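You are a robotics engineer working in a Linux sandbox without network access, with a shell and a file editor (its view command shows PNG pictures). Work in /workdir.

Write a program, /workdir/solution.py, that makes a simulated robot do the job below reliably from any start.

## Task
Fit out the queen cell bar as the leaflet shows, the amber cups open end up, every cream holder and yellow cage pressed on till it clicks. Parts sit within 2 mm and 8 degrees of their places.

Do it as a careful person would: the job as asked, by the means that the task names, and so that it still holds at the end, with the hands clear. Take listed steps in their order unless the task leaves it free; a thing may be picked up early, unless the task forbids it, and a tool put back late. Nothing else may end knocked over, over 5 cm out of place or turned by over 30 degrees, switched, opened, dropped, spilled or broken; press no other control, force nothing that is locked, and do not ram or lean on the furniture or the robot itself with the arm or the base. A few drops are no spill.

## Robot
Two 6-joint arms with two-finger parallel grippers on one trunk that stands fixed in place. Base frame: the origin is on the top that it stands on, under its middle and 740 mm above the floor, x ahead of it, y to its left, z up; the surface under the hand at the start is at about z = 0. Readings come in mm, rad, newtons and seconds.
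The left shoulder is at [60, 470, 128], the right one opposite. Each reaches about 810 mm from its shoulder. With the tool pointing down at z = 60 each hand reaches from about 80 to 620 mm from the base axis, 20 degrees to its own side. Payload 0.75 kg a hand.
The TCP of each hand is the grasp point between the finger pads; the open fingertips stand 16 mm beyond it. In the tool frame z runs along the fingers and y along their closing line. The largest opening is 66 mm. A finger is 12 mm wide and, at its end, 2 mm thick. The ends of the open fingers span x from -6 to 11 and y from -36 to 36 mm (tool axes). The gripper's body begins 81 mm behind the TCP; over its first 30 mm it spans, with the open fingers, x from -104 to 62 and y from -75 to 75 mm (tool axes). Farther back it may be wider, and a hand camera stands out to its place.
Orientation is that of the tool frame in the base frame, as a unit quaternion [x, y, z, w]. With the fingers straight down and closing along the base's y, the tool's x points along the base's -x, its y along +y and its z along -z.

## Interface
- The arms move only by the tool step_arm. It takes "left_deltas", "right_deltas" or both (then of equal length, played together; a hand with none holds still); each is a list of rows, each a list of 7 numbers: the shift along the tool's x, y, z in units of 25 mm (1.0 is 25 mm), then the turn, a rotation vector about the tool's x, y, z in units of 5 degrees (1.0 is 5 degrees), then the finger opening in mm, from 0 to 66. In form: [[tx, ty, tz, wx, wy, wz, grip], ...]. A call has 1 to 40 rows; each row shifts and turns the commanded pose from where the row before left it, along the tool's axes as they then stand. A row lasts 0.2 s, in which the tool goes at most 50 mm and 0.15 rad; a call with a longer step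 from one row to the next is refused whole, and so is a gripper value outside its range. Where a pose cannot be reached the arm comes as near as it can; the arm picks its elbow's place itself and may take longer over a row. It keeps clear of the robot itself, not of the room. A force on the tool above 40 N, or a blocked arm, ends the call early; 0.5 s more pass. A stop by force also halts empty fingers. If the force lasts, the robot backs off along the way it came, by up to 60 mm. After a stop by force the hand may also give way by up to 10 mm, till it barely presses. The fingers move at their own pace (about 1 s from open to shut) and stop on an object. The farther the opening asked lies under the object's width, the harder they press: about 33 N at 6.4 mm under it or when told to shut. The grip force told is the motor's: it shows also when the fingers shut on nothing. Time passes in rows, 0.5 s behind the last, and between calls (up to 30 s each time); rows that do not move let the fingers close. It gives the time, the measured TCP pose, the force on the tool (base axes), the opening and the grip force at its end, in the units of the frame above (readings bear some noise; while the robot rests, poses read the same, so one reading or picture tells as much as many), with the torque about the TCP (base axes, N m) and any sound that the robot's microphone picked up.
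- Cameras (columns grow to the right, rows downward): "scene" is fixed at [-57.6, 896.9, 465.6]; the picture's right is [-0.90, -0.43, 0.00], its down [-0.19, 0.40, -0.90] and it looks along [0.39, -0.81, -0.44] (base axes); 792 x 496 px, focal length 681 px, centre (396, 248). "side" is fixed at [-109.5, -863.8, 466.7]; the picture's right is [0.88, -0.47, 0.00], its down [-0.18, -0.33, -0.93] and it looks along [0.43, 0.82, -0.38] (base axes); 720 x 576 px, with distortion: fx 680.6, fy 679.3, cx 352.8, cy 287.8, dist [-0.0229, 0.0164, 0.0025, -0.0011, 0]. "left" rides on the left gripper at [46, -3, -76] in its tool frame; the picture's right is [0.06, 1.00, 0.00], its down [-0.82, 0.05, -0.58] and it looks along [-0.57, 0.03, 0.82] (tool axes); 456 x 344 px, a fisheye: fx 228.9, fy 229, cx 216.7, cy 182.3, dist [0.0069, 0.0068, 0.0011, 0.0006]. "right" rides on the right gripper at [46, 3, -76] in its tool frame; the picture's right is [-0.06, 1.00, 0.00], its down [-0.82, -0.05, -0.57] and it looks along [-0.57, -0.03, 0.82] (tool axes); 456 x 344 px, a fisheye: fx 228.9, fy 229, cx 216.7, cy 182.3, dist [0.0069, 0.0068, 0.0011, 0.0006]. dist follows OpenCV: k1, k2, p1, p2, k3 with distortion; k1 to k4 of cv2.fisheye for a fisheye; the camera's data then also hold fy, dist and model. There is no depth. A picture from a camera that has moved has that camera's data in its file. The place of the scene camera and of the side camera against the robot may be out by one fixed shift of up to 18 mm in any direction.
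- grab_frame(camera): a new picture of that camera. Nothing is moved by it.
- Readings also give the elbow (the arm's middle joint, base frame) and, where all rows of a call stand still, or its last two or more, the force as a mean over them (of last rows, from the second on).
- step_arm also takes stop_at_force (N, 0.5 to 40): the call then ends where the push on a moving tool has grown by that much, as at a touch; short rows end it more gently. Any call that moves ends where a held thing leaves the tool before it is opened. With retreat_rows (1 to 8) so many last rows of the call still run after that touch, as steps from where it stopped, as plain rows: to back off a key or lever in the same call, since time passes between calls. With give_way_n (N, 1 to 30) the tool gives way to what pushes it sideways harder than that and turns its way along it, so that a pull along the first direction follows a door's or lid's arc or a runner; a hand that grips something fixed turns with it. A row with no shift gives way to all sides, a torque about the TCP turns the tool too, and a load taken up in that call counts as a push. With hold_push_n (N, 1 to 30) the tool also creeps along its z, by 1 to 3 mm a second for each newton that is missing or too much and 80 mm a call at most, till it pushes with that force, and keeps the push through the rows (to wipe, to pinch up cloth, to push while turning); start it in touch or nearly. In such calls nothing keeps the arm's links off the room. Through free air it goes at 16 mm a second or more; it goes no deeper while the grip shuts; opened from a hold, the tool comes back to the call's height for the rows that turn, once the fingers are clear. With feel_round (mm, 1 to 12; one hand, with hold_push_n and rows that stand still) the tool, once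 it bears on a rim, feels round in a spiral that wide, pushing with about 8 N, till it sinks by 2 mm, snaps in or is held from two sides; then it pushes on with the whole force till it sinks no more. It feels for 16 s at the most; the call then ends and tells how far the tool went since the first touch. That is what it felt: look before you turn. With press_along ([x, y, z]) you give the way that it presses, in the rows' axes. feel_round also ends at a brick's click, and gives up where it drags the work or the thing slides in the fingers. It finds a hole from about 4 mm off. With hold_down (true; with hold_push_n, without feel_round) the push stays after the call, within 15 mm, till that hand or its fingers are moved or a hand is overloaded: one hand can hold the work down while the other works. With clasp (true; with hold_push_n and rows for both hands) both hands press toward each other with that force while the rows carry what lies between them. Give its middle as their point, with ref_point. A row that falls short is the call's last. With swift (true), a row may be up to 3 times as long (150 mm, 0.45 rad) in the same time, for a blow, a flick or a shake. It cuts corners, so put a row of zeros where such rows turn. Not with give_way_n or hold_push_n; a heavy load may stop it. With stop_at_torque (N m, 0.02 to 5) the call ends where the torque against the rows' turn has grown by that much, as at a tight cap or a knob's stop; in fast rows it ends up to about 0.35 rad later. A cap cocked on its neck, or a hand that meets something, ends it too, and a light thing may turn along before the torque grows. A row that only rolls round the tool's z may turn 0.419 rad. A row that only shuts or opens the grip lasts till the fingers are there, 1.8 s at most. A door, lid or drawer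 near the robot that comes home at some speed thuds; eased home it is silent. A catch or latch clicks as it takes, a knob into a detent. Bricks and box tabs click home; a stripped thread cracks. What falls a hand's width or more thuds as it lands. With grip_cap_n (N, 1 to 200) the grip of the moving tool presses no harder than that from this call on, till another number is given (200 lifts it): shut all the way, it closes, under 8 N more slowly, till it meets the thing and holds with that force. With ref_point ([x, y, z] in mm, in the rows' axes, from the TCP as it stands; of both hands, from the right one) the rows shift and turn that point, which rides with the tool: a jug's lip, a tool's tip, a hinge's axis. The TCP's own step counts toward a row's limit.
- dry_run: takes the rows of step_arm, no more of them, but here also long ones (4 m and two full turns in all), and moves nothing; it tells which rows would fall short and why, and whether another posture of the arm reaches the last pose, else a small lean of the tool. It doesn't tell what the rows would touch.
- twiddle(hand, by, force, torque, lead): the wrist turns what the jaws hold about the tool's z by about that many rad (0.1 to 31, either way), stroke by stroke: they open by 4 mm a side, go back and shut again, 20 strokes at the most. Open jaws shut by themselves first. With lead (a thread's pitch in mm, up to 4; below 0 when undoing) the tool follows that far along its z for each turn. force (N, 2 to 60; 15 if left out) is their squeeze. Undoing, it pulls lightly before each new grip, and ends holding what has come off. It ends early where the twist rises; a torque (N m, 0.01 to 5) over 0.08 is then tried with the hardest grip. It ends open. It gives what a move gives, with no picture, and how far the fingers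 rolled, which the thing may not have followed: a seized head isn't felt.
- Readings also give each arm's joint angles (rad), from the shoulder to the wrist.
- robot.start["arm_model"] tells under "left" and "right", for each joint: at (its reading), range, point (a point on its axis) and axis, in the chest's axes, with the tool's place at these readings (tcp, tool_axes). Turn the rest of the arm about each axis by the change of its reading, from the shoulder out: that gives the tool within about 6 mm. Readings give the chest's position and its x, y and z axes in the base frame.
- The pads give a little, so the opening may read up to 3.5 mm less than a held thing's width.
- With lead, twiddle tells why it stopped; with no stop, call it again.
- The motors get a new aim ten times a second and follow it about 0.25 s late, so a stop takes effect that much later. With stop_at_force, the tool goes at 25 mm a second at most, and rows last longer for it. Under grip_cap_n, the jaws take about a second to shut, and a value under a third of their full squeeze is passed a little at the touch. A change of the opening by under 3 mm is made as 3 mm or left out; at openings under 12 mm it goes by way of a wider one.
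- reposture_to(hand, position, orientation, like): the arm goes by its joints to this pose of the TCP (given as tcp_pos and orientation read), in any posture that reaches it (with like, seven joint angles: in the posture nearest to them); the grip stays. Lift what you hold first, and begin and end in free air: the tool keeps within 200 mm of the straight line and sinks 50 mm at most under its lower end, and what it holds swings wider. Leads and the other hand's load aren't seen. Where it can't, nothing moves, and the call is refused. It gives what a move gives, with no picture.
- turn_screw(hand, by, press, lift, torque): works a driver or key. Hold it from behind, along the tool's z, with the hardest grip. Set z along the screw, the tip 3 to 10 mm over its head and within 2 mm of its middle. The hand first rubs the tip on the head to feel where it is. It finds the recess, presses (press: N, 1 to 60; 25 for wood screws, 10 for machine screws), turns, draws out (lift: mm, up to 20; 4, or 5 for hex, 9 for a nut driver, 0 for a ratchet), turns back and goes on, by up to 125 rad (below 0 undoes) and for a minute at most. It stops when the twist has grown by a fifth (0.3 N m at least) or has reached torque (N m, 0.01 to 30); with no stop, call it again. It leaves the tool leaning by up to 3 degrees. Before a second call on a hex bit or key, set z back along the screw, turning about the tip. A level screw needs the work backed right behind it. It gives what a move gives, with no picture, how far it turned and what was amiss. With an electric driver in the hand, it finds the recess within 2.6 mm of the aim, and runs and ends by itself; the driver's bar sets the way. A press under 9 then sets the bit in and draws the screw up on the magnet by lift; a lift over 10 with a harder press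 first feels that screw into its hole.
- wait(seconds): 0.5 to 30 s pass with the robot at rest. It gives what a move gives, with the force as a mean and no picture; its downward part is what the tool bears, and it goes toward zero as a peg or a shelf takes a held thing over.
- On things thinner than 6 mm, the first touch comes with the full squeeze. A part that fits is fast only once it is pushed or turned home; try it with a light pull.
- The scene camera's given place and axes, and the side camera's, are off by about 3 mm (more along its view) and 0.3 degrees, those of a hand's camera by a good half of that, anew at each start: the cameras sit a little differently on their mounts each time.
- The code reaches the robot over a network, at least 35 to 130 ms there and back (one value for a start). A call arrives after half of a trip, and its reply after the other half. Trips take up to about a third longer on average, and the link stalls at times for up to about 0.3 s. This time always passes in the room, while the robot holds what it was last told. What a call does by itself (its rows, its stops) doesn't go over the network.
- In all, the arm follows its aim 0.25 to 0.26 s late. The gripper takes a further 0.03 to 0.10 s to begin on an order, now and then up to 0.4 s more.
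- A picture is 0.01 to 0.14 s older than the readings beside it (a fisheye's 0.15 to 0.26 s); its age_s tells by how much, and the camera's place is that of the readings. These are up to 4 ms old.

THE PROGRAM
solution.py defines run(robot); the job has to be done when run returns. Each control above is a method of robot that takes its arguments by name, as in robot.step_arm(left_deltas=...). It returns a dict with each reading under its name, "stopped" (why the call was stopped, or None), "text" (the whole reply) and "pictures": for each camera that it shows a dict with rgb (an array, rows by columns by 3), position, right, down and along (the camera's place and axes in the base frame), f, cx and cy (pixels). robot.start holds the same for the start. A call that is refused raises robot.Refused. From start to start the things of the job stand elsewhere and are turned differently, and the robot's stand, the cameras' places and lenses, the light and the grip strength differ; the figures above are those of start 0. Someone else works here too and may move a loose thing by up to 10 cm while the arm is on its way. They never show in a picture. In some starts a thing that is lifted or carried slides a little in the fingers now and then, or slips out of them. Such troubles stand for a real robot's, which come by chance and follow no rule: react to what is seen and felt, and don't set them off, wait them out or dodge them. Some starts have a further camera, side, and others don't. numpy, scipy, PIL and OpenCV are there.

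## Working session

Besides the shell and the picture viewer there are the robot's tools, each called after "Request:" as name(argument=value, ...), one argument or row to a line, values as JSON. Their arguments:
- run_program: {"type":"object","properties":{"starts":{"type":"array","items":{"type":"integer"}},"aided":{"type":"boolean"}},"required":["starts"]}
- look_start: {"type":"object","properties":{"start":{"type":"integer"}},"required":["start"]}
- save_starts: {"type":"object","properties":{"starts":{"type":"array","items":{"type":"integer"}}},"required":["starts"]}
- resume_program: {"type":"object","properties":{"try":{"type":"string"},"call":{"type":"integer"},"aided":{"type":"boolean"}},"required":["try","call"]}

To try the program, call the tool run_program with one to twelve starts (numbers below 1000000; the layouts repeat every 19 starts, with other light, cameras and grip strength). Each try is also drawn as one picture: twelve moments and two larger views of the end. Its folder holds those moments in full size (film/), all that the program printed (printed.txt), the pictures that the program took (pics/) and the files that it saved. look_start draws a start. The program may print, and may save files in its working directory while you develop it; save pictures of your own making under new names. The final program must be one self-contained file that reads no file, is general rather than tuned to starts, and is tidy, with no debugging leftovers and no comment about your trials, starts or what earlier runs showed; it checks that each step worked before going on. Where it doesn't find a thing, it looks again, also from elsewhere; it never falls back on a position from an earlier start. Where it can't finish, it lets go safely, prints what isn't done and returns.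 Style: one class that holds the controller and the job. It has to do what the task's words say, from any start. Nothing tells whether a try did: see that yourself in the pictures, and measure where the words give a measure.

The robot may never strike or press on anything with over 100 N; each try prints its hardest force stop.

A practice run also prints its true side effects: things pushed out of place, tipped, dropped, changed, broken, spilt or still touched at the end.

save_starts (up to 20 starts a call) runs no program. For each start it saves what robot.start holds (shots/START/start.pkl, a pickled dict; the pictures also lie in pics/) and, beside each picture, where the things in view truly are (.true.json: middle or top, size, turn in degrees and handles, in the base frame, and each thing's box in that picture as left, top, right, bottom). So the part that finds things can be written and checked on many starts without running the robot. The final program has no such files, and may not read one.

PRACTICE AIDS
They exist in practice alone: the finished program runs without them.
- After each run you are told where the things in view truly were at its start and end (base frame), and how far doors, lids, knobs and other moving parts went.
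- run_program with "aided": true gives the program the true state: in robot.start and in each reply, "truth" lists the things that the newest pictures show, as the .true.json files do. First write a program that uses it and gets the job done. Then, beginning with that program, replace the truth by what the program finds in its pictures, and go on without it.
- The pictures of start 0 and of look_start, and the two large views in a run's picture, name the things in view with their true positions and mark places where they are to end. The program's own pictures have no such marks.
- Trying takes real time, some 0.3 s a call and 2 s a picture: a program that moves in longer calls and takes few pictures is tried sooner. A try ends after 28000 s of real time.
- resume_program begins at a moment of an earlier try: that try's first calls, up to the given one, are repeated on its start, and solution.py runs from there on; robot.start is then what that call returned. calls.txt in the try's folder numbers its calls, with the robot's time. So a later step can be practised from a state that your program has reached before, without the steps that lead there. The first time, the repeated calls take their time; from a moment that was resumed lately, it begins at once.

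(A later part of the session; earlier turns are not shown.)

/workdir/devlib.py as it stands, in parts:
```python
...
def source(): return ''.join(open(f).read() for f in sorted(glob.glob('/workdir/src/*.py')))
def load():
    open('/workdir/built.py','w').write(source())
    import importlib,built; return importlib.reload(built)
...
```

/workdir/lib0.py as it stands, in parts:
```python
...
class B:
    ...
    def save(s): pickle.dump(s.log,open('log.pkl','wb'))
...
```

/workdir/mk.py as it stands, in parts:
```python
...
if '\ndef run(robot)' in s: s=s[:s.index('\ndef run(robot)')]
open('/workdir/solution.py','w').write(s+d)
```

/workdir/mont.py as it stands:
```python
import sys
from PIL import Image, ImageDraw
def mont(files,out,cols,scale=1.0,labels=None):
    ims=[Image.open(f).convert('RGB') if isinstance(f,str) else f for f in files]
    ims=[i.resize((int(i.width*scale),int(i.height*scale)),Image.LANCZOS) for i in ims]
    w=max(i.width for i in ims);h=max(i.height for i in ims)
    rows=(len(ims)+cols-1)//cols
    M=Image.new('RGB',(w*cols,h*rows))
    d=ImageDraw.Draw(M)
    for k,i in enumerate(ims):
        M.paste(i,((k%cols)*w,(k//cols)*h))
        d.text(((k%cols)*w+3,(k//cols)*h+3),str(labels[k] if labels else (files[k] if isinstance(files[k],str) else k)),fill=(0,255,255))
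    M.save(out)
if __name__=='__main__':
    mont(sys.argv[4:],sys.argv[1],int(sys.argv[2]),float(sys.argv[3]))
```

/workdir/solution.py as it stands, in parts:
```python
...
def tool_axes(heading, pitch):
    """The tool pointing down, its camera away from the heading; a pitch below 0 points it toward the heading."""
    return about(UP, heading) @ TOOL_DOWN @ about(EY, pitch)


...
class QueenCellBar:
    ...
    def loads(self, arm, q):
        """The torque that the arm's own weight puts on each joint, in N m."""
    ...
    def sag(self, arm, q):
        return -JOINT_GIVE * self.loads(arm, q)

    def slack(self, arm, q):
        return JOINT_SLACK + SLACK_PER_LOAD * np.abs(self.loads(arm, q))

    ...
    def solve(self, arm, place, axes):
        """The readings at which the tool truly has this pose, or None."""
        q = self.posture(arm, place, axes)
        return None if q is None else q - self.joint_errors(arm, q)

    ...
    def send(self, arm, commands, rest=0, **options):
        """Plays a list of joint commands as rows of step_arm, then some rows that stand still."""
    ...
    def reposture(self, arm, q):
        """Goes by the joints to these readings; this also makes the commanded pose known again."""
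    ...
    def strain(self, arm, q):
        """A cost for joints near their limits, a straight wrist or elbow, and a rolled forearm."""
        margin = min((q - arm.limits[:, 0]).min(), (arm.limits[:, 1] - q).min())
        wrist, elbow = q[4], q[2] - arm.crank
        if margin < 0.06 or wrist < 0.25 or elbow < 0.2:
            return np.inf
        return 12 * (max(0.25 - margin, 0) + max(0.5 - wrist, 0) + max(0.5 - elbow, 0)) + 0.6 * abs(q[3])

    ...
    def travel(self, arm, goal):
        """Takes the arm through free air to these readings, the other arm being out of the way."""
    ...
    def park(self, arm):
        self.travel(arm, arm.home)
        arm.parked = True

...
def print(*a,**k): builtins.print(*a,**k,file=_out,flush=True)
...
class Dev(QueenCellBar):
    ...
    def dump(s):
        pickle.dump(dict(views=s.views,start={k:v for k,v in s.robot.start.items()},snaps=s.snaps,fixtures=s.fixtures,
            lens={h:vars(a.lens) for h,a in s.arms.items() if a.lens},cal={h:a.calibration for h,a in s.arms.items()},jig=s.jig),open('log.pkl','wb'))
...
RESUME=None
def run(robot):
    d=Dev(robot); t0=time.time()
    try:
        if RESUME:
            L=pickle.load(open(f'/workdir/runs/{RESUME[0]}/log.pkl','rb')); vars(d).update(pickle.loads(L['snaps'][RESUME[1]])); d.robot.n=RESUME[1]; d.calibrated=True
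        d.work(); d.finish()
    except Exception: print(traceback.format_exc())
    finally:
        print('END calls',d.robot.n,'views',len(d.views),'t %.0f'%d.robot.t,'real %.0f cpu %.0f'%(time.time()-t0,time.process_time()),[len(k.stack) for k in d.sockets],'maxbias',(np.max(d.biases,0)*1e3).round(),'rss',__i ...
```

```bash
cd /workdir && sed -n '103,116p;176,190p;232,257p' runs/028_start38/out.txt | cut -c1-260; echo; for s in 20 23 24 25 26 27 28 31 32 35 37 38; do echo "-- $s"; awk '/^# .* cup /{c=1} /^# .* (cage|holder) /{c=0} c&&/ move .*-> S/{m=$0; sub(/.*move /,"",m)} c&&/gap/{g=$0; sub(/.*gap /,"",g); sub(/ seat.*/,"",g)} c&&/^   press/{p=$0} c&&/SEATED/{t=$0; sub(/.*T\[/,"[",t); sub(/ d\[.*/,"",t); print substr(m,1,28), g, p, t}' runs/028_start$s/out.txt | tr -s ' ' | cut -c1-250; done
```

```text
# [558 v119] t=933 cup [270. 258.  10.] 0.40
[564 v121] ident left [267.3 258.6  12.3] tilt 1 az -118 sc 760 lead 322 T[267 255  12] t0 d[0.3 3.6 0.3]
[564 v121] move left lift 0.8 h-160 p-15 op27 c1.0 lean 15 -> S-25 h-180 tilt 0 c0.9
[567 v122] pregrasp shift [-0.2 -0.2  0. ] sc 424 T[267 255  12] t0 d[0.1 3.3 0.3]
[580 v123] held [-1.   0.4 17.6] d [-1.5  0.4 -0. ] lean 14.9/14.9 op 10.9 sc 275 sw6/322 T[266 258  38] t0 d[0.2 2.9 0.4] lw[ 0.   0.8 -0.1]
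[583 v124] held [-1.1  0.2 18.9] d [-0.1 -0.2  1.3] lean 14.9/14.9 op 10.9 sc 224 sw6/274 T[295 -25  82] t1 d[1.7 3.8 0.8] 
[583 v124]    gap [-6.  -1.1 31.4] seat [302.1 -21.8  51.4] n135 sh0.70
[596 v125] held [-1.6  0.3 20.2] d [-0.6 -0.1  2.5] lean 14.9/14.9 op 10.9 sc 208 sw5/279 T[301 -23  59] t1 d[ 1.8  2.9 -0.6] 
[596 v125]    gap [0.  0.1 7.5] seat [302.1 -21.9  51. ] n113 sh0.68
   press -1:0.1,0.2,7.7/-2 0:0.3,0.3,8.4/-0 3:-3.6,-1.3,4.9/2 6:-3.6,-1.2,4.6/5 9:-2.8,-1.4,4.0/8 12:-3.2,-0.8,0.1/10 99:-3.2,-0.7,0.6/-3
[607 v126] sits False [ 2.  -0.5  0. ] t26 sc 218 T[301 -25  53] t39 d[ 1.   3.1 -1.5]
[610 v127] sits True [ 1.7 -0.3  1.1] t7 sc 156 T[301 -25  53] t39 d[ 1.3  2.6 -1.2]
[610 v127] SEATED cup -25.0 T[301 -25  53] t39 d[ 1.1  2.7 -1.5]

[855 v170] move right lift 2.9 h-80 p-0 op37 c0.3 lean 0 -> S-25 h0 tilt 0 c0.5
[858 v171] pregrasp shift [-0.2 -0.2  0. ] sc 631 T[ 507 -374   34] t0 d[0.6 1.2 2.9]
[864 v172] held [ 1.4 -0.1 29.2] d [-0.3 -0.1 -0.5] lean 0.2/0.2 op 21.4 sc 943 sw0/944 T[ 507 -375   78] t0 d[0.2 1.3 2.1] lw[-0.  -0.8 -0.7]
[867 v173] held [ 1.8 -0.2 29.3] d [ 0.4 -0.   0.1] lean 0.2/0.2 op 21.4 sc 690 sw0/693 T[301 -25 110] t1 d[ 2.8  2.9 -0.6] 
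[867 v173]    gap [ 1.   0.4 30.5] seat [302.6 -21.9  79.1] n163 sh0.83
[880 v174] held [ 1.7 -0.1 29.1] d [ 0.3  0.1 -0.1] lean 0.2/0.2 op 21.4 sc 862 sw0/861 T[301 -26  96] t1 d[ 2.5  3.3 -0.3] 
[880 v174]    gap [ 0.7 -0.  16.1] seat [302.6 -22.1  79.2] n144 sh0.77
[893 v175] held [ 2.  -0.1 28.6] d [ 0.6  0.  -0.6] lean 0.2/0.2 op 21.4 sc 853 sw0/855 T[301 -23  96] t1 d[2.1 2.8 0.1] 
[893 v175]    gap [ 0.6  1.7 16.9] seat [302.6 -21.7  79.1] n150 sh0.79
[906 v176] held [ 1.9 -0.  28.7] d [ 0.5  0.1 -0.6] lean 0.2/0.2 op 21.4 sc 866 sw0/861 T[301 -25  96] t1 d[2.1 2.9 0. ] 
[906 v176]    gap [ 0.1  0.4 16.9] seat [302.7 -22.   79.1] n146 sh0.78
      >> 913 heard: snap
   press -1:-0.1,0.4,6.4/2 0:-0.9,-0.6,5.6/1 3:-1.0,-0.7,5.3/1 6:-0.8,-1.5,3.9/5 9:-0.5,-0.6,1.2/7 12:-0.6,0.0,-0.2/16! 15:-0.5,0.4,-0.3/20 99:-0.5,0.7,-0.2/-6
[919 v177] sits True [-1.   0.   1.4] t1 sc 970 T[300 -25  79] t0 d[2.5 3.3 0.1]
[919 v177] SEATED cage -25.0 T[300 -25  79] t0 d[2.1 2.7 0. ]
# [1068 v200] t=1674 cage [453.2  87.5  34. ] 1.00
[1074 v202] ident right [453.2  86.3  34.6] tilt 1 az -178 sc 2604 lead 492 T[450  84  34] t0 d[3.2 2.3 0.6]
[1082 v204] ident left [451.7  87.4  33.3] tilt 1 az -154 sc 2138 lead 466 T[450  84  34] t0 d[ 1.7  3.4 -0.7]
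[1082 v204] move left lift -0.7 h-100 p-0 op37 c0.3 lean 0 -> S75 h-180 tilt 0 c0.4
[1085 v205] pregrasp shift [ 0.  -0.2  0. ] sc 493 T[450  84  34] t0 d[ 1.7  3.2 -0.7]
[1094 v206] held [ 1.9  0.2 30.5] d [-1.1  0.2  0.6] lean -0.2/-0.2 op 21.1 sc 269 sw0/271 T[449  86  79] t1 d[ 1.2  2.9 -1.2] lw[ 0.3  0.4 -0.9]
[1097 v207] held [ 2.2  0.2 29.8] d [ 0.4  0.  -0.7] lean -0.2/-0.2 op 21.1 sc 1074 sw0/1065 T[301  75 108] t1 d[1.6 3.9 0.4] 
[1097 v207] jig NOFIT
[1097 v207]    gap [ 0.  -0.7 29.7] seat [302.2  77.7  79. ] n155 sh0.90
[1100 v208] held [ 2.5  0.2 29.3] d [ 0.7 -0.  -1.2] lean -0.2/-0.2 op 21.1 sc 1157 sw0/1173 T[301  76  96] t1 d[1.7 3.8 0.3] 
[1100 v208] jig NOFIT
[1100 v208]    gap [ 0.3  0.2 17.6] seat [302.2  77.7  79. ] 
      >> 1116 heard: snap
Looking again: a cage does not go home.
      >> 1117 heard: pop
   press -1:-2.5,0.6,5.8/-1 0:1.2,-0.4,5.3/2 3:1.4,-0.1,5.1/5 6:1.3,-0.2,5.1/5 9:1.2,-0.2,5.0/8 12:1.5,-0.3,4.7/14 15:1.7,-0.4,4.5/18 18:1.8,0.1,4.3/18 21:2.3,-0.2,4.1/20 24:2.8,0.2,3.7/20 27:5.0,1.1,2.0/20 99:-0.8,-0.1,-2.9/-2!
[1121 v209] held [ 1.4  0.3 28.4] d [-1.1  0.1 -0.9] lean -0.2/-0.2 op 21.1 sc 277 sw0/296 T[453  84  89] t1 d[ 0.4  3.9 -2.5] 
DIAG lw[-1.1  0.5 -7.4] force [-4.6, 4.9, 18.8] [-0.02, -0.05, -0.02] q [0.782, 0.745, 0.0, 0.951, -0.005, 1.419, -2.122] cmd [0.786, 0.776, 0.963, -0.003, 1.419, -2.114] bias [0.0, 0.03, 0.021, 0.0, -0.003, 0.003]
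DIAG every row is in reach
[1127 v209] down [454.3  86.3  34. ] [-0.  0.  1.] lw[-1.1  0.5 -7.4]
[1132 v210] sits False [ 5.5 -5.8 -1.5] t67 sc -142 T[300  25  51] t0 d[ 1.6 53.   1.1]
[1135 v211] sits False [ 1.7  3.8 -1.8] t11 sc -116 T[300  25  51] t0 d[ 1.8 52.8  0.2]
A cup does not sit right; it is taken up again.
[1168 v221] survey ['white', 'green', 'brown'] cu302,77(2.00) ca454,86(1.00)
[1204 v231] survey ['white', 'green', 'brown'] cu302,77(2.00) ca454,86(1.00)


-- 20
left lift 0.1 h-260 p-15 op2 [0.1 0.5 9.3] press -1:0.1,-0.6,5.0/-1 0:1.0,-1.0,4.2/2 3:1.5,-0.5,3.8/6 6:1.6,0.3,3.1/7 9:2.0,0.9,-1.1/10 99:2.0,0.8,-1.0/1 [301 75 51] t0
left lift 0.2 h-180 p-15 op2 [ 0. -0.1 9.6] press -1:-0.2,0.8,5.9/2 0:0.4,1.4,5.8/0 3:-2.1,0.3,3.1/2 6:-1.7,1.7,-0.0/7 99:-1.6,1.8,-0.4/-1 [300 25 52] t1
left lift 0.5 h-40 p-15 op27 [-0.4 -0.3 9.5] press -1:0.4,-0.2,6.4/-0 0:0.5,-0.8,6.5/1 3:-0.9,-0.1,5.8/3 6:-0.9,0.1,5.4/7 9:-0.4,0.4,4.5/9 12:-1.6,1.0,-0.0/10 99:-1.3,0.6,0.2/-1 [300 -25 51] t0
left lift 0.5 h-20 p-15 op27 [ 0. -0. 10.9] press -1:0.1,0.3,7.6/-0 0:-0.5,0.1,7.4/-1 3:-1.3,-1.6,7.6/3 6:-3.0,-1.7,7.2/3 9:-4.3,-1.0,6.5/9 12:-5.5,-0.6,5.0/10 15:-6.5,1.0,-0.3/15 99:-6.3,1.2,0.1/1 [300 -75 51] t0
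-- 23
left lift 0.9 h-60 p-15 op27 [ 0.4 0. 10. ] press -1:0.3,0.7,5.5/2 0:-0.0,0.1,5.4/0 3:2.0,0.4,3.9/4 6:0.3,0.3,0.2/5 99:0.3,0.4,0.2/-0 [150 25 51] t0
left lift 0.8 h-80 p-15 op27 [-0.1 -0.3 9. ] press -1:0.2,0.4,6.9/-0 0:1.3,0.4,5.8/0 3:0.9,-0.1,5.1/4 6:-0.8,0.2,2.3/4 9:1.0,0.0,1.4/6 12:1.5,0.1,-0.2/10 99:1.4,0.1,-0.1/-0 [150 -25 52] t0
left lift 1.1 h-60 p-15 op27 [ 0.1 0.1 10.6] press -1:-0.4,0.1,8.4/-0 0:1.8,2.2,9.0/0 3:5.7,2.3,7.1/2 6:6.0,2.0,6.6/9 9:6.5,2.4,4.7/7 12:7.2,3.6,0.5/10 99:7.0,5.4,1.0/-1 [150 -25 52] t0
right lift -1.1 h-80 p-15 op [ 0.2 0.2 10.1] press -1:-0.2,0.1,6.5/1 0:-0.6,0.2,6.4/1 3:1.4,-0.6,4.2/2 6:0.8,-0.3,3.4/9 9:0.6,-0.3,1.1/10 12:1.6,-0.4,-1.5/11 99:1.6,-0.4,-1.3/-0 [150 -75 52] t0
right lift 0.4 h-140 p-15 op [ 0.2 -0.2 9.8] press -1:-0.8,0.1,7.0/-3 0:0.1,0.1,6.5/0 3:0.8,-0.1,4.9/2 6:0.2,-0.2,1.7/7 9:1.0,-0.4,0.6/10 99:1.0,-0.2,0.6/3 [ 150 -125 51] t0
-- 24
right lift 0.6 h-80 p-15 op2 [ 0.2 -0.2 8. ] press -1:-0.2,-0.3,6.5/-1 0:-0.8,-0.6,6.7/-0 3:-0.0,-0.6,6.1/3 6:0.3,-0.8,5.3/7 9:0.6,-0.8,2.0/9 12:1.3,-0.4,-0.6/13 99:1.2,-0.2,-0.6/3 [250 -25 52] t1
left lift 1.3 h-160 p-15 op2 [-0.1 0.2 8.3] press -1:-0.5,0.7,5.6/-2 0:0.4,1.3,4.7/-1 3:-0.8,-0.4,2.6/2 6:-0.7,-0.5,2.0/5 9:-0.9,-0.3,0.5/9 99:-1.7,-0.2,4.4/-2 [250 -75 52] t1
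left lift 3.2 h-200 p-15 op2 [ 0.2 -0.5 10.3] press -1:0.4,0.1,5.9/0 0:0.2,-0.4,5.6/1 3:-0.2,-0.2,5.0/1 6:-0.6,-0.0,4.1/1 9:-0.5,-0.1,3.5/8 12:-1.3,0.7,2.6/4 15:-2.3,1.5,-1.3/16 99:-2.6,1.6,-0.8/-3 [ 250 -125 51] t0
left lift 2.4 h-60 p-25 op27 [0.4 0.2 6.5] press -1:-0.1,0.4,7.3/0 0:0.2,0.5,4.6/1 3:-0.3,0.8,4.3/-0 6:-0.5,0.3,3.8/8 9:-0.6,0.2,3.4/11 12:-1.3,0.8,2.5/12 15:-3.5,3.6,-0.8/11 99:-3.4,4.3,0.2/-1 [ 250 -175 52] t1
-- 25
left lift 0.6 h-60 p-15 op27 [-2.5 -0.9 9.7] press -1:-0.9,0.9,6.4/-1 0:-0.5,-0.2,6.4/1 3:-2.5,-0.6,5.0/2 6:-2.1,-0.7,4.4/6 9:-3.3,-0.4,0.6/10 99:-3.3,-0.4,0.7/2 [250 -75 51] t0
left lift 1.9 h-220 p-15 op2 [-0.4 -0.2 5.7] press -1:-0.5,0.1,6.7/-2 0:-0.2,-1.0,5.9/-1 3:-1.1,-0.4,2.0/1 6:-1.2,-0.2,1.8/4 9:-1.8,0.7,-3.6/8 99:-1.8,0.7,1.3/-2 [ 250 -125 52] t1
right lift 0.1 h-120 p-15 op [-0.5 -0.1 8.4] press -1:0.0,-0.1,6.7/-1 0:-1.2,-0.1,4.8/2 3:0.2,-0.6,2.5/2 6:1.1,-0.9,0.2/7 99:1.1,-0.9,0.2/2 [ 250 -175 51] t0
right lift 0.0 h-80 p-15 op2 [-0. 0.1 8.8] press -1:0.3,0.2,6.7/-1 0:0.8,1.2,5.9/0 3:1.5,-0.1,5.3/1 6:2.7,-1.6,4.2/2 9:2.4,-2.0,1.6/9 12:3.1,-2.3,0.5/8 99:2.4,-3.5,0.5/-0 [ 250 -224 53] t20
right lift 0.2 h80 p-15 op27 [-0. -0.5 9. ] press -1:0.1,0.1,6.6/3 0:-0.4,0.4,6.1/2 3:-3.3,0.0,4.0/2 6:-2.1,-0.1,2.6/5 9:-2.6,0.2,-0.3/9 99:-2.6,0.4,-0.3/1 [ 249 -225 52] t0
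-- 26
right lift 0.9 h-80 p-15 op2 [-0.5 0.2 8.3] press -1:-0.2,0.1,6.9/1 0:-0.2,1.4,6.5/2 3:1.1,-0.5,6.1/2 6:1.1,-1.2,2.3/2 9:1.1,-0.3,-0.8/8 99:1.1,-0.1,-1.1/0 [300 -25 51] t0
left lift -0.3 h-120 p-15 op [-0.3 -0. 7.8] press -1:-1.1,1.5,8.7/-2 0:-0.5,0.2,9.4/-1 3:-1.0,1.1,7.6/0 6:-3.9,0.6,3.3/7 9:-3.1,0.2,2.3/10 12:-2.6,0.0,0.7/10 99:-2.3,-0.1,0.9/-1 [301 -75 53] t27
right lift 0.9 h-120 p-15 op [ 0.1 -0.1 6.6] press -1:-1.0,-0.1,6.1/-0 0:0.8,0.3,6.9/-0 3:-2.2,1.0,5.6/0 6:-1.9,1.4,4.8/4 9:-1.9,1.2,3.9/6 12:-2.7,0.9,-0.4/10 99:-2.3,0.7,-0.2/-1 [300 -75 52] t1
left lift -0.4 h-60 p-25 op2 [ 0.1 -0.1 8.6] press -1:-1.0,1.3,7.1/-1 0:1.0,-2.3,8.4/0 3:-1.9,-0.2,2.0/1 6:-1.8,-0.5,-0.3/2 99:-0.9,-0.7,-2.0/-2 [ 300 -125 51] t0
right lift 0.4 h-140 p-15 op [-0. -0.5 8.7] press -1:0.1,0.2,6.9/1 0:0.0,1.0,6.3/1 3:-1.3,0.2,4.2/4 6:-1.0,0.5,3.7/5 9:-2.2,0.5,1.3/6 12:-2.4,0.4,0.1/11 99:-2.4,0.4,0.5/-1 [ 299 -175 52] t1
-- 27
left lift -2.4 h-160 p-15 op [ 0. -0.4 9.5] press -1:-0.4,0.3,6.6/-2 0:-1.7,-0.1,3.8/0 3:-4.1,-0.0,1.9/0 6:-4.5,0.3,-2.0/2 99:-4.4,-0.1,-2.3/2 [249 -75 52] t1
left lift -1.3 h-220 p-15 op [-0.2 -0.3 7.1] press -1:0.1,-0.1,7.5/1 0:-0.4,1.9,3.1/-2 3:-1.0,1.3,0.4/5 99:-1.9,0.8,-0.4/4 [ 250 -125 51] t0
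right lift 0.9 h-100 p-15 op [-0.5 0.1 7.5] press -1:-0.4,0.2,7.4/-0 0:0.4,-0.8,6.9/2 3:1.1,-1.6,4.9/3 6:1.4,-0.7,3.8/6 9:1.1,-1.0,1.6/9 12:0.9,-0.9,-2.3/12 99:0.7,-0.9,-2.1/-0 [ 250 -175 52] t1
right lift 0.6 h-140 p-15 op [ 0.1 -0.4 6.1] press -1:0.0,-0.0,7.0/-1 0:-0.5,0.6,6.8/-0 3:-0.2,-0.9,5.1/-0 6:0.7,-0.2,3.8/3 9:0.8,-0.9,1.6/8 12:0.8,-1.1,0.7/11 99:0.8,-0.9,0.9/-1 [ 250 -225 51] t0
-- 28
left lift 0.9 h80 p-15 op27 [0.1 0.1 8.9] press -1:-0.4,-0.2,7.0/-0 0:-0.1,-0.2,5.1/1 3:0.5,0.3,3.6/5 6:0.8,0.7,0.6/6 99:0.3,0.2,0.7/1 [150 25 51] t0
left lift -0.7 h-60 p-15 op2 [-0. -0.2 9. ] press -1:-0.2,-0.4,7.2/-1 0:-1.3,0.7,8.4/-0 3:2.3,0.8,6.5/1 6:1.9,1.1,2.4/4 9:3.3,2.0,-0.7/6 99:3.5,3.0,-0.3/-2 [149 -26 53] t43
left lift -1.2 h-120 p-15 op [-0.1 -0.1 8.2] press -1:0.4,-0.2,8.4/-0 0:0.2,-0.4,9.5/-0 3:1.3,1.1,6.3/2 6:4.0,2.5,2.0/3 9:4.2,2.4,-1.1/8 99:3.8,3.5,-0.6/-2 [149 -26 53] t38
left lift -1.0 h-260 p-15 op [ 0.1 -0.1 8.5] press -1:0.0,0.1,6.2/-1 0:0.4,-0.1,6.1/0 3:0.6,0.5,3.9/1 6:0.5,0.1,2.5/8 9:0.5,0.2,-0.5/9 99:0.5,-0.0,2.5/-1 [150 -25 51] t0
left lift 0.1 h-60 p-15 op27 [-0.3 0. 7.7] press -1:-0.4,0.1,7.7/-1 0:-1.0,1.4,9.6/-2 3:1.4,2.3,6.6/-2 6:3.9,2.3,4.7/2 9:4.8,2.7,2.0/12 12:5.2,2.8,0.6/16 99:4.7,4.9,0.9/-1 [154 -70 56] t0
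left lift -0.8 h-180 p-15 op [-0.6 0.3 9.3] press -1:-1.2,0.3,4.3/-0 0:-0.3,-0.8,3.7/0 3:0.6,-0.6,3.0/2 6:1.0,0.1,0.9/3 99:0.7,-0.3,1.0/-1 [150 -75 51] t0
left lift -0.5 h-60 p-15 op2 [0.3 0.3 8.1] press -1:-0.1,-0.3,5.8/-2 0:1.4,-0.6,4.5/0 3:-1.5,0.4,2.3/-1 6:-1.5,-0.0,-0.1/9 99:-1.3,-0.1,-0.1/-0 [ 150 -125 51] t0
-- 31
left lift 1.5 h-140 p-15 op2 [-3.8 0.3 8.3] press -1:0.2,0.5,7.8/-1 0:-0.2,-0.1,6.3/3 3:-2.2,-0.6,4.4/4 6:-3.1,-0.0,3.2/9 9:-3.7,0.2,2.4/10 12:-4.5,1.2,-1.8/11 99:-4.5,1.2,-1.6/2 [250 25 51] t0
left lift 1.2 h-220 p-15 op2 [ 0.2 -0. 9.2] press -1:0.3,0.3,5.9/4 0:0.6,0.0,5.8/5 3:0.3,0.6,5.0/5 6:-0.4,0.7,1.9/10 9:-1.2,0.8,-0.7/9 99:-1.0,0.6,-0.7/-0 [250 -25 51] t0
left lift 0.2 h-40 p-15 op27 [-0.2 0.2 9.1] press -1:0.8,-1.8,8.8/-1 0:0.2,-0.2,8.9/-2 3:-3.1,-0.6,8.1/1 6:-4.1,-1.1,6.5/5 9:-4.2,-1.3,6.2/12 12:-4.3,-1.2,5.1/14 15:-5.8,-1.0,2.0/16 99:-5.0,-2.2,3.5/0 [250 -74 53] t39
left lift 1.2 h-260 p-15 op2 [ 0.2 -0.1 7.9] press -1:0.1,0.1,7.8/0 0:-0.2,0.9,6.8/-0 3:-1.9,1.1,4.4/3 6:0.3,0.3,1.7/8 9:-1.1,0.9,-0.7/9 99:-1.0,0.9,-0.6/0 [250 -75 52] t1
left lift 0.2 h-40 p-15 op27 [ 0.4 -0.4 8.3] press -1:0.4,-0.2,8.4/-1 0:0.5,-0.1,5.1/2 3:0.2,0.8,2.9/3 6:0.6,0.6,1.8/8 9:0.6,0.8,-0.8/11 99:0.7,0.4,-0.6/2 [ 250 -125 52] t0
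-- 32
right lift -0.1 h-100 p-15 o [ 0.4 -0.4 4.6] press -1:0.6,0.6,7.3/1 0:0.6,0.6,7.2/3 3:0.5,0.3,6.7/6 6:1.4,-0.3,4.6/5 9:1.7,-0.3,0.5/9 99:1.5,-0.5,0.5/-2 [300 -25 52] t0
left lift 1.8 h-140 p-15 op2 [-0.1 -0.2 10.7] press -1:0.2,-0.2,6.0/-1 0:0.0,-0.5,4.2/4 3:-1.5,0.6,3.5/1 6:-1.3,0.5,3.0/10 9:-1.4,0.6,2.3/8 12:-2.3,1.2,-1.1/12 99:-1.9,1.3,-0.9/0 [300 -75 52] t0
left lift 0.2 h-40 p-25 op27 [-0.2 -0.4 8.7] press -1:-1.0,0.6,6.8/-1 0:-0.8,-1.0,7.8/-1 3:-2.8,1.3,4.7/-1 6:-5.7,0.5,3.5/5 9:-5.5,0.3,3.1/14 12:-6.0,0.6,1.1/15 15:-6.9,0.8,-0.7/17 99:-7.1,1.3,-0.4/0 [ 294 -126 56] t0
right lift 1.5 h-80 p-15 op2 [0.2 0.3 9. ] press -1:-0.2,-0.1,6.9/1 0:-0.8,1.0,6.5/1 3:-0.7,0.9,5.7/2 6:0.7,-0.6,2.4/3 9:1.0,-0.8,0.0/9 99:0.9,-0.8,-0.1/-0 [ 300 -175 51] t0
left lift 0.7 h-40 p-25 op27 [-0.1 0.2 8. ] press -1:-0.2,0.8,6.9/0 0:-0.4,-0.7,4.8/0 3:-0.7,-0.3,3.6/2 6:-1.1,0.1,3.0/8 9:-2.9,2.1,-3.0/10 99:-2.6,2.4,-2.9/-0 [ 300 -125 52] t1
-- 35
left lift 1.4 h-40 p-15 op27 [-0.1 0.4 6.8] press -1:-0.1,0.7,7.0/0 0:-0.0,-1.7,5.7/2 3:2.0,-0.5,5.2/4 6:1.7,-0.3,4.6/8 9:1.8,0.4,-0.9/11 99:1.6,-0.1,-1.0/1 [250 -25 51] t0
left lift 0.0 h-40 p-15 op27 [0.5 0.2 3.2] press -1:-0.1,-0.1,5.7/0 0:-0.5,0.7,5.8/-0 3:-3.9,0.9,3.1/-1 6:-2.4,-0.1,1.3/5 9:-2.6,-0.2,-0.7/12 99:-2.0,-0.7,-0.8/3 [251 -75 53] t45
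right lift 1.5 h-80 p-15 op2 [-0.5 -0. 8.5] press -1:0.1,-0.4,8.4/-0 0:0.4,-0.4,7.6/-0 3:1.1,-1.0,5.6/3 6:0.4,-0.3,4.1/7 9:0.2,-0.3,-0.1/7 99:0.1,-0.4,-0.1/0 [ 250 -175 52] t0
left lift 1.0 h-40 p-15 op27 [-0.1 0.5 9.4] press -1:-0.1,1.0,6.2/1 0:-0.0,-0.6,5.8/-0 3:-1.7,-0.9,5.5/1 6:-0.6,-0.5,4.2/2 9:-0.9,-0.4,2.6/4 12:-1.8,-0.5,-0.5/9 99:-2.0,-0.6,0.5/-2 [250 -75 52] t1
left lift 2.2 h-40 p-15 op27 [ 0.5 -2.1 7.8] press -1:0.3,-1.1,6.1/0 0:-1.4,0.6,5.6/-4 3:-1.0,0.5,3.0/-2 6:-0.9,0.2,2.7/3 9:-2.1,2.4,1.2/1 12:-2.4,2.4,-3.8/12 99:-2.4,2.3,-3.6/-2 [ 250 -125 51] t0
-- 37
right lift 1.3 h-100 p-15 op [-0.1 0. 7.8] press -1:0.1,0.2,7.1/-0 0:-0.3,0.7,7.0/1 3:1.1,-1.2,5.1/2 6:0.7,-0.6,1.6/3 9:1.0,-0.6,-0.3/10 99:0.6,-0.5,-0.0/-1 [ 250 -125 51] t0
left lift -0.6 h0 p-15 op27 [-0.2 0.2 8.8] press -1:-0.2,0.2,6.3/-1 0:-0.7,-1.4,6.4/-1 3:-2.2,-1.2,4.8/1 6:-5.7,-0.5,2.3/3 9:-3.8,-0.3,0.0/8 99:-3.4,-0.3,0.0/-1 [251 25 53] t24
left lift -0.8 h-160 p-15 op [ 0.1 0.1 10.5] press -1:-0.2,-0.1,7.1/-1 0:-0.7,-0.5,6.7/-0 3:-3.1,-1.6,5.6/-1 6:-5.7,-0.8,1.8/2 9:-5.1,-1.0,-0.2/10 99:-5.1,-1.4,1.4/-2 [252 -25 53] t46
left lift -0.4 h-200 p-15 op [0.2 0. 8.5] press -1:-0.2,0.2,6.5/-0 0:0.2,0.0,6.6/0 3:-1.2,0.3,5.0/1 6:-4.2,-0.0,2.3/5 9:-3.4,-0.2,0.9/11 99:-3.0,0.1,1.0/-1 [250 25 52] t1
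left lift -0.8 h-80 p-15 op2 [0.1 0.4 8.9] press -1:0.1,-0.4,6.5/-0 0:-0.3,-2.3,6.0/-0 3:-2.0,-1.0,4.9/0 6:-3.1,-1.0,4.1/3 9:-3.1,0.1,1.6/4 12:-3.6,-0.1,-0.8/16 99:-3.5,-0.3,1.0/-1 [250 -25 51] t0
left lift -0.6 h-60 p-15 op2 [ 0.3 -0. 10.5] press -1:0.4,1.4,6.3/-3 0:0.9,-0.6,5.9/5 3:0.3,-0.5,5.5/4 6:-2.1,-0.7,3.7/7 9:-3.9,-0.6,-0.1/13 99:-3.6,-0.7,0.1/0 [250 -75 51] t0
-- 38
left lift -0.4 h-120 p-15 op [ 0. -0.1 8.2] press -1:0.2,-0.2,7.1/2 0:0.5,-1.2,7.0/2 3:-2.0,-0.6,5.1/3 6:-1.7,-0.9,4.4/6 9:-1.7,-1.2,3.5/9 12:-3.0,-1.2,-1.4/11 99:-3.1,-1.3,-1.3/-2 [300 75 52] t1
left lift 0.1 h-40 p-15 op27 [-0.5 0.3 9.2] press -1:0.4,-0.1,5.9/-1 0:0.5,-0.5,4.3/3 3:-2.1,-1.2,1.7/2 6:-1.6,-1.1,-1.3/7 99:-1.6,-1.1,-1.3/1 [300 25 51] t0
left lift 0.8 h-160 p-15 op2 [0. 0.1 7.5] press -1:0.1,0.2,7.7/-2 0:0.3,0.3,8.4/-0 3:-3.6,-1.3,4.9/2 6:-3.6,-1.2,4.6/5 9:-2.8,-1.4,4.0/8 12:-3.2,-0.8,0.1/10 99:-3.2,-0.7,0.6/-3 [301 -25 53] t39
left lift 0.6 h-180 p-15 op2 [-4.1 -0.9 9.6] press -1:0.3,0.0,7.2/-0 0:1.3,0.5,5.7/2 3:-1.5,1.3,3.6/2 6:-1.9,0.8,3.4/6 9:-3.8,0.7,0.6/5 99:-4.4,0.2,-0.0/-1 [300 -75 51] t0
```

```bash
cd /workdir && cat > exp1.py <<'E'


import pickle
class Exp(QueenCellBar):
    def note(s,*a): pass
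def run(robot):
    J=Exp(robot); rng=np.random.default_rng(1); R=[]
    for arm in J.arms.values():
        J.reposture(arm,arm.q); J.park(arm)
    for hand,place,h,p in (('left',(250,-75,190),180,15),('left',(250,25,190),0,0),('right',(250,-175,190),0,15),('right',(200,25,190),180,0)):
        arm=J.arms[hand]; q=J.solve(arm,np.array(place,float),tool_axes(h,p))
        if q is None or J.strain(arm,q)==np.inf: q=J.solve(arm,np.array(place,float),tool_axes(h-20,p))
        try: J.travel(arm,q)
        except Setback as e: print(e); continue
        J.reposture(arm,q); c0=arm.command.copy(); d=np.ones(6); S=[]
        for k in range(110):
            d=np.where(rng.random(6)<0.2,-d,d); d=np.where(np.abs(arm.command-c0)>0.03,-np.sign(arm.command-c0),d)
            step=d*rng.choice([0,0,1,2,3,5,9],6)*1e-3
            if k%11==10: step*=0
            J.send(arm,[arm.command+step]); S.append(np.r_[arm.command,arm.q,J.reply['t']])
        R.append(dict(hand=hand,S=np.array(S),loads=J.loads(arm,q),sag=J.sag(arm,q),slack=J.slack(arm,q)))
    pickle.dump(R,open('exp.pkl','wb'))
E
python3 - <<'E'
from devlib import source
s=source(); s=s[:s.index('\ndef run(robot)')]
open('/workdir/solution.py','w').write(s+open('/workdir/exp1.py').read())
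E
```

```text
(no output)
```

Request:
run_program(
  starts=[38,28,31],
  aided=true,
)

```text
start 38: the program ran to its end; ended at 422 s after 454 calls; force stops 0; side effects: none; picture: runs/029_start38/film.png
truly, at the start (base frame, mm): amber cell cup middle [529.0, 314.0, 7.0], turned -157.0 degrees; amber cell cup middle [280.0, 326.0, 12.0], turned -144.0 degrees; amber cell cup middle [267.0, 255.0, 12.0], turned -161.0 degrees; amber cell cup middle [241.0, 212.0, 12.0], turned -100.0 degrees; cream cup holder middle [359.0, 495.0, 8.0], turned -147.0 degrees; yellow roller cage middle [276.0, -359.0, 12.0], turned 105.0 degrees; cream cup holder middle [276.0, 463.0, 8.0], turned -74.0 degrees; yellow roller cage middle [422.0, -8.0, 12.0], turned -56.0 degrees; cream cup holder middle [325.0, 227.0, 13.0], turned 38.0 degrees; yellow roller cage middle [443.0, -408.0, 12.0], turned 53.0 degrees; cream cup holder middle [414.0, -68.0, 8.0], turned 120.0 degrees; yellow roller cage middle [374.0, -464.0, 12.0], turned -100.0 degrees; green parts board middle [283.0, 281.0, 3.0], turned -100.0 degrees; peg board middle [360.0, -300.0, 11.0], turned -90.0 degrees; leaflet middle [642.0, 43.0, 133.0], turned -99.0 degrees
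truly, at the end (base frame, mm): amber cell cup middle [529.0, 314.0, 7.0], turned -157.0 degrees; amber cell cup middle [280.0, 326.0, 12.0], turned -144.0 degrees; amber cell cup middle [267.0, 255.0, 12.0], turned -161.0 degrees; amber cell cup middle [241.0, 212.0, 12.0], turned -100.0 degrees; cream cup holder middle [359.0, 495.0, 8.0], turned -147.0 degrees; yellow roller cage middle [276.0, -359.0, 12.0], turned 105.0 degrees; cream cup holder middle [276.0, 463.0, 8.0], turned -74.0 degrees; yellow roller cage middle [422.0, -8.0, 12.0], turned -56.0 degrees; cream cup holder middle [325.0, 227.0, 13.0], turned 38.0 degrees; yellow roller cage middle [443.0, -408.0, 12.0], turned 53.0 degrees; cream cup holder middle [414.0, -68.0, 8.0], turned 120.0 degrees; yellow roller cage middle [374.0, -464.0, 12.0], turned -100.0 degrees; green parts board middle [283.0, 281.0, 3.0], turned -100.0 degrees; peg board middle [360.0, -300.0, 11.0], turned -90.0 degrees

start 28: the program ran to its end; ended at 417 s after 454 calls; force stops 0; side effects: none; picture: runs/029_start28/film.png
truly, at the start (base frame, mm): amber cell cup middle [184.0, 322.0, 12.0], turned 28.0 degrees; amber cell cup middle [170.0, 275.0, 12.0], turned -90.0 degrees; amber cell cup middle [170.0, 225.0, 12.0], turned -90.0 degrees; amber cell cup middle [122.0, 195.0, 6.0], turned 91.0 degrees; cream cup holder middle [312.0, 380.0, 8.0], turned 160.0 degrees; yellow roller cage middle [255.0, -93.0, 12.0], turned 30.0 degrees; cream cup holder middle [204.0, 265.0, 13.0], turned 3.0 degrees; yellow roller cage middle [322.0, -503.0, 12.0], turned 102.0 degrees; cream cup holder middle [312.0, 218.0, 8.0], turned -58.0 degrees; yellow roller cage middle [221.0, -351.0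, 12.0], turned 155.0 degrees; cream cup holder middle [223.0, 80.0, 8.0], turned 49.0 degrees; yellow roller cage middle [246.0, -296.0, 12.0], turned -133.0 degrees; leaflet middle [488.0, 38.0, 133.0], turned -97.0 degrees; green parts board middle [200.0, 250.0, 3.0], turned -90.0 degrees; peg board middle [314.0, -323.0, 11.0], turned -87.0 degrees
truly, at the end (base frame, mm): amber cell cup middle [184.0, 322.0, 12.0], turned 28.0 degrees; amber cell cup middle [170.0, 275.0, 12.0], turned -90.0 degrees; amber cell cup middle [170.0, 225.0, 12.0], turned -90.0 degrees; amber cell cup middle [122.0, 195.0, 6.0], turned 91.0 degrees; cream cup holder middle [312.0, 380.0, 8.0], turned 160.0 degrees; yellow roller cage middle [255.0, -93.0, 12.0], turned 30.0 degrees; cream cup holder middle [204.0, 265.0, 13.0], turned 3.0 degrees; yellow roller cage middle [322.0, -503.0, 12.0], turned 102.0 degrees; cream cup holder middle [312.0, 218.0, 8.0], turned -58.0 degrees; yellow roller cage middle [221.0, -351.0, 12.0], turned 155.0 degrees; cream cup holder middle [223.0, 80.0, 8.0], turned 49.0 degrees; yellow roller cage middle [246.0, -296.0, 12.0], turned -133.0 degrees; green parts board middle [200.0, 250.0, 3.0], turned -90.0 degrees; leaflet middle [488.0, 38.0, 133.0], turned -97.0 degrees; peg board middle [314.0, -323.0, 11.0], turned -87.0 degrees

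start 31: the program ran to its end; ended at 419 s after 454 calls; force stops 0; side effects: none; picture: runs/029_start31/film.png
truly, at the start (base frame, mm): amber cell cup middle [392.0, 356.0, 7.0], turned -28.0 degrees; amber cell cup middle [182.0, 309.0, 12.0], turned -69.0 degrees; amber cell cup middle [199.0, 262.0, 12.0], turned -69.0 degrees; amber cell cup middle [307.0, 129.0, 7.0], turned 130.0 degrees; cream cup holder middle [364.0, 278.0, 8.0], turned -55.0 degrees; yellow roller cage middle [400.0, -300.0, 12.0], turned -40.0 degrees; cream cup holder middle [316.0, 337.0, 8.0], turned 114.0 degrees; yellow roller cage middle [414.0, -236.0, 12.0], turned -96.0 degrees; cream cup holder middle [255.0, 283.0, 13.0], turned -69.0 degrees; yellow roller cage middle [202.0, -314.0, 12.0], turned -73.0 degrees; cream cup holder middle [328.0, 18.0, 8.0], turned 34.0 degrees; yellow roller cage middle [211.0, -370.0, 12.0], turned 163.0 degrees; leaflet middle [558.0, -50.0, 133.0], turned -91.0 degrees; green parts board middle [218.0, 296.0, 3.0], turned -69.0 degrees; peg board middle [310.0, -350.0, 11.0], turned -90.0 degrees
truly, at the end (base frame, mm): amber cell cup middle [392.0, 356.0, 7.0], turned -28.0 degrees; amber cell cup middle [182.0, 309.0, 12.0], turned -69.0 degrees; amber cell cup middle [199.0, 262.0, 12.0], turned -69.0 degrees; amber cell cup middle [307.0, 129.0, 7.0], turned 130.0 degrees; cream cup holder middle [364.0, 278.0, 8.0], turned -55.0 degrees; yellow roller cage middle [400.0, -300.0, 12.0], turned -40.0 degrees; cream cup holder middle [316.0, 337.0, 8.0], turned 114.0 degrees; yellow roller cage middle [414.0, -236.0, 12.0], turned -96.0 degrees; cream cup holder middle [255.0, 283.0, 13.0], turned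 -69.0 degrees; yellow roller cage middle [202.0, -314.0, 12.0], turned -73.0 degrees; cream cup holder middle [328.0, 18.0, 8.0], turned 34.0 degrees; yellow roller cage middle [211.0, -370.0, 12.0], turned 163.0 degrees; green parts board middle [218.0, 296.0, 3.0], turned -69.0 degrees; leaflet middle [558.0, -50.0, 133.0], turned -91.0 degrees; peg board middle [310.0, -350.0, 11.0], turned -90.0 degrees
```

```bash
cd /workdir && cat > e5.py <<'E'
import pickle,numpy as np,sys
from PIL import Image,ImageDraw
R=pickle.load(open(f'runs/029_start{sys.argv[1]}/exp.pkl','rb'))
W,H=330,230
im=Image.new('RGB',(W*4,H*len(R)),'white'); d=ImageDraw.Draw(im)
for r,e in enumerate(R):
    S=e['S']
    for c,j in enumerate((0,1,2,4)):
        cmd=(S[:,j]-S[:,j].mean())*1e3; lag=(S[:,j]-S[:,6+j]-e['sag'][j])*1e3
        P=[(c*W+W/2+x*4,r*H+H/2-y*6) for x,y in zip(cmd,lag)]
        d.line([(c*W,r*H+H/2),(c*W+W-8,r*H+H/2)],fill='gray')
        for sg in (-1,1): d.line([(c*W,r*H+H/2+sg*e['slack'][j]*6e3),(c*W+W-8,r*H+H/2+sg*e['slack'][j]*6e3)],fill='lightgreen')
        d.line(P,fill='lightblue')
        for p in P: d.ellipse([p[0]-1.5,p[1]-1.5,p[0]+1.5,p[1]+1.5],fill='red')
        d.text((c*W+2,r*H+2),f"{e['hand']} j{j} load {e['loads'][j]:.1f}",fill='black')
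im.save('v/a.png')
E
python3 e5.py 28
```

```text
(no output)
```

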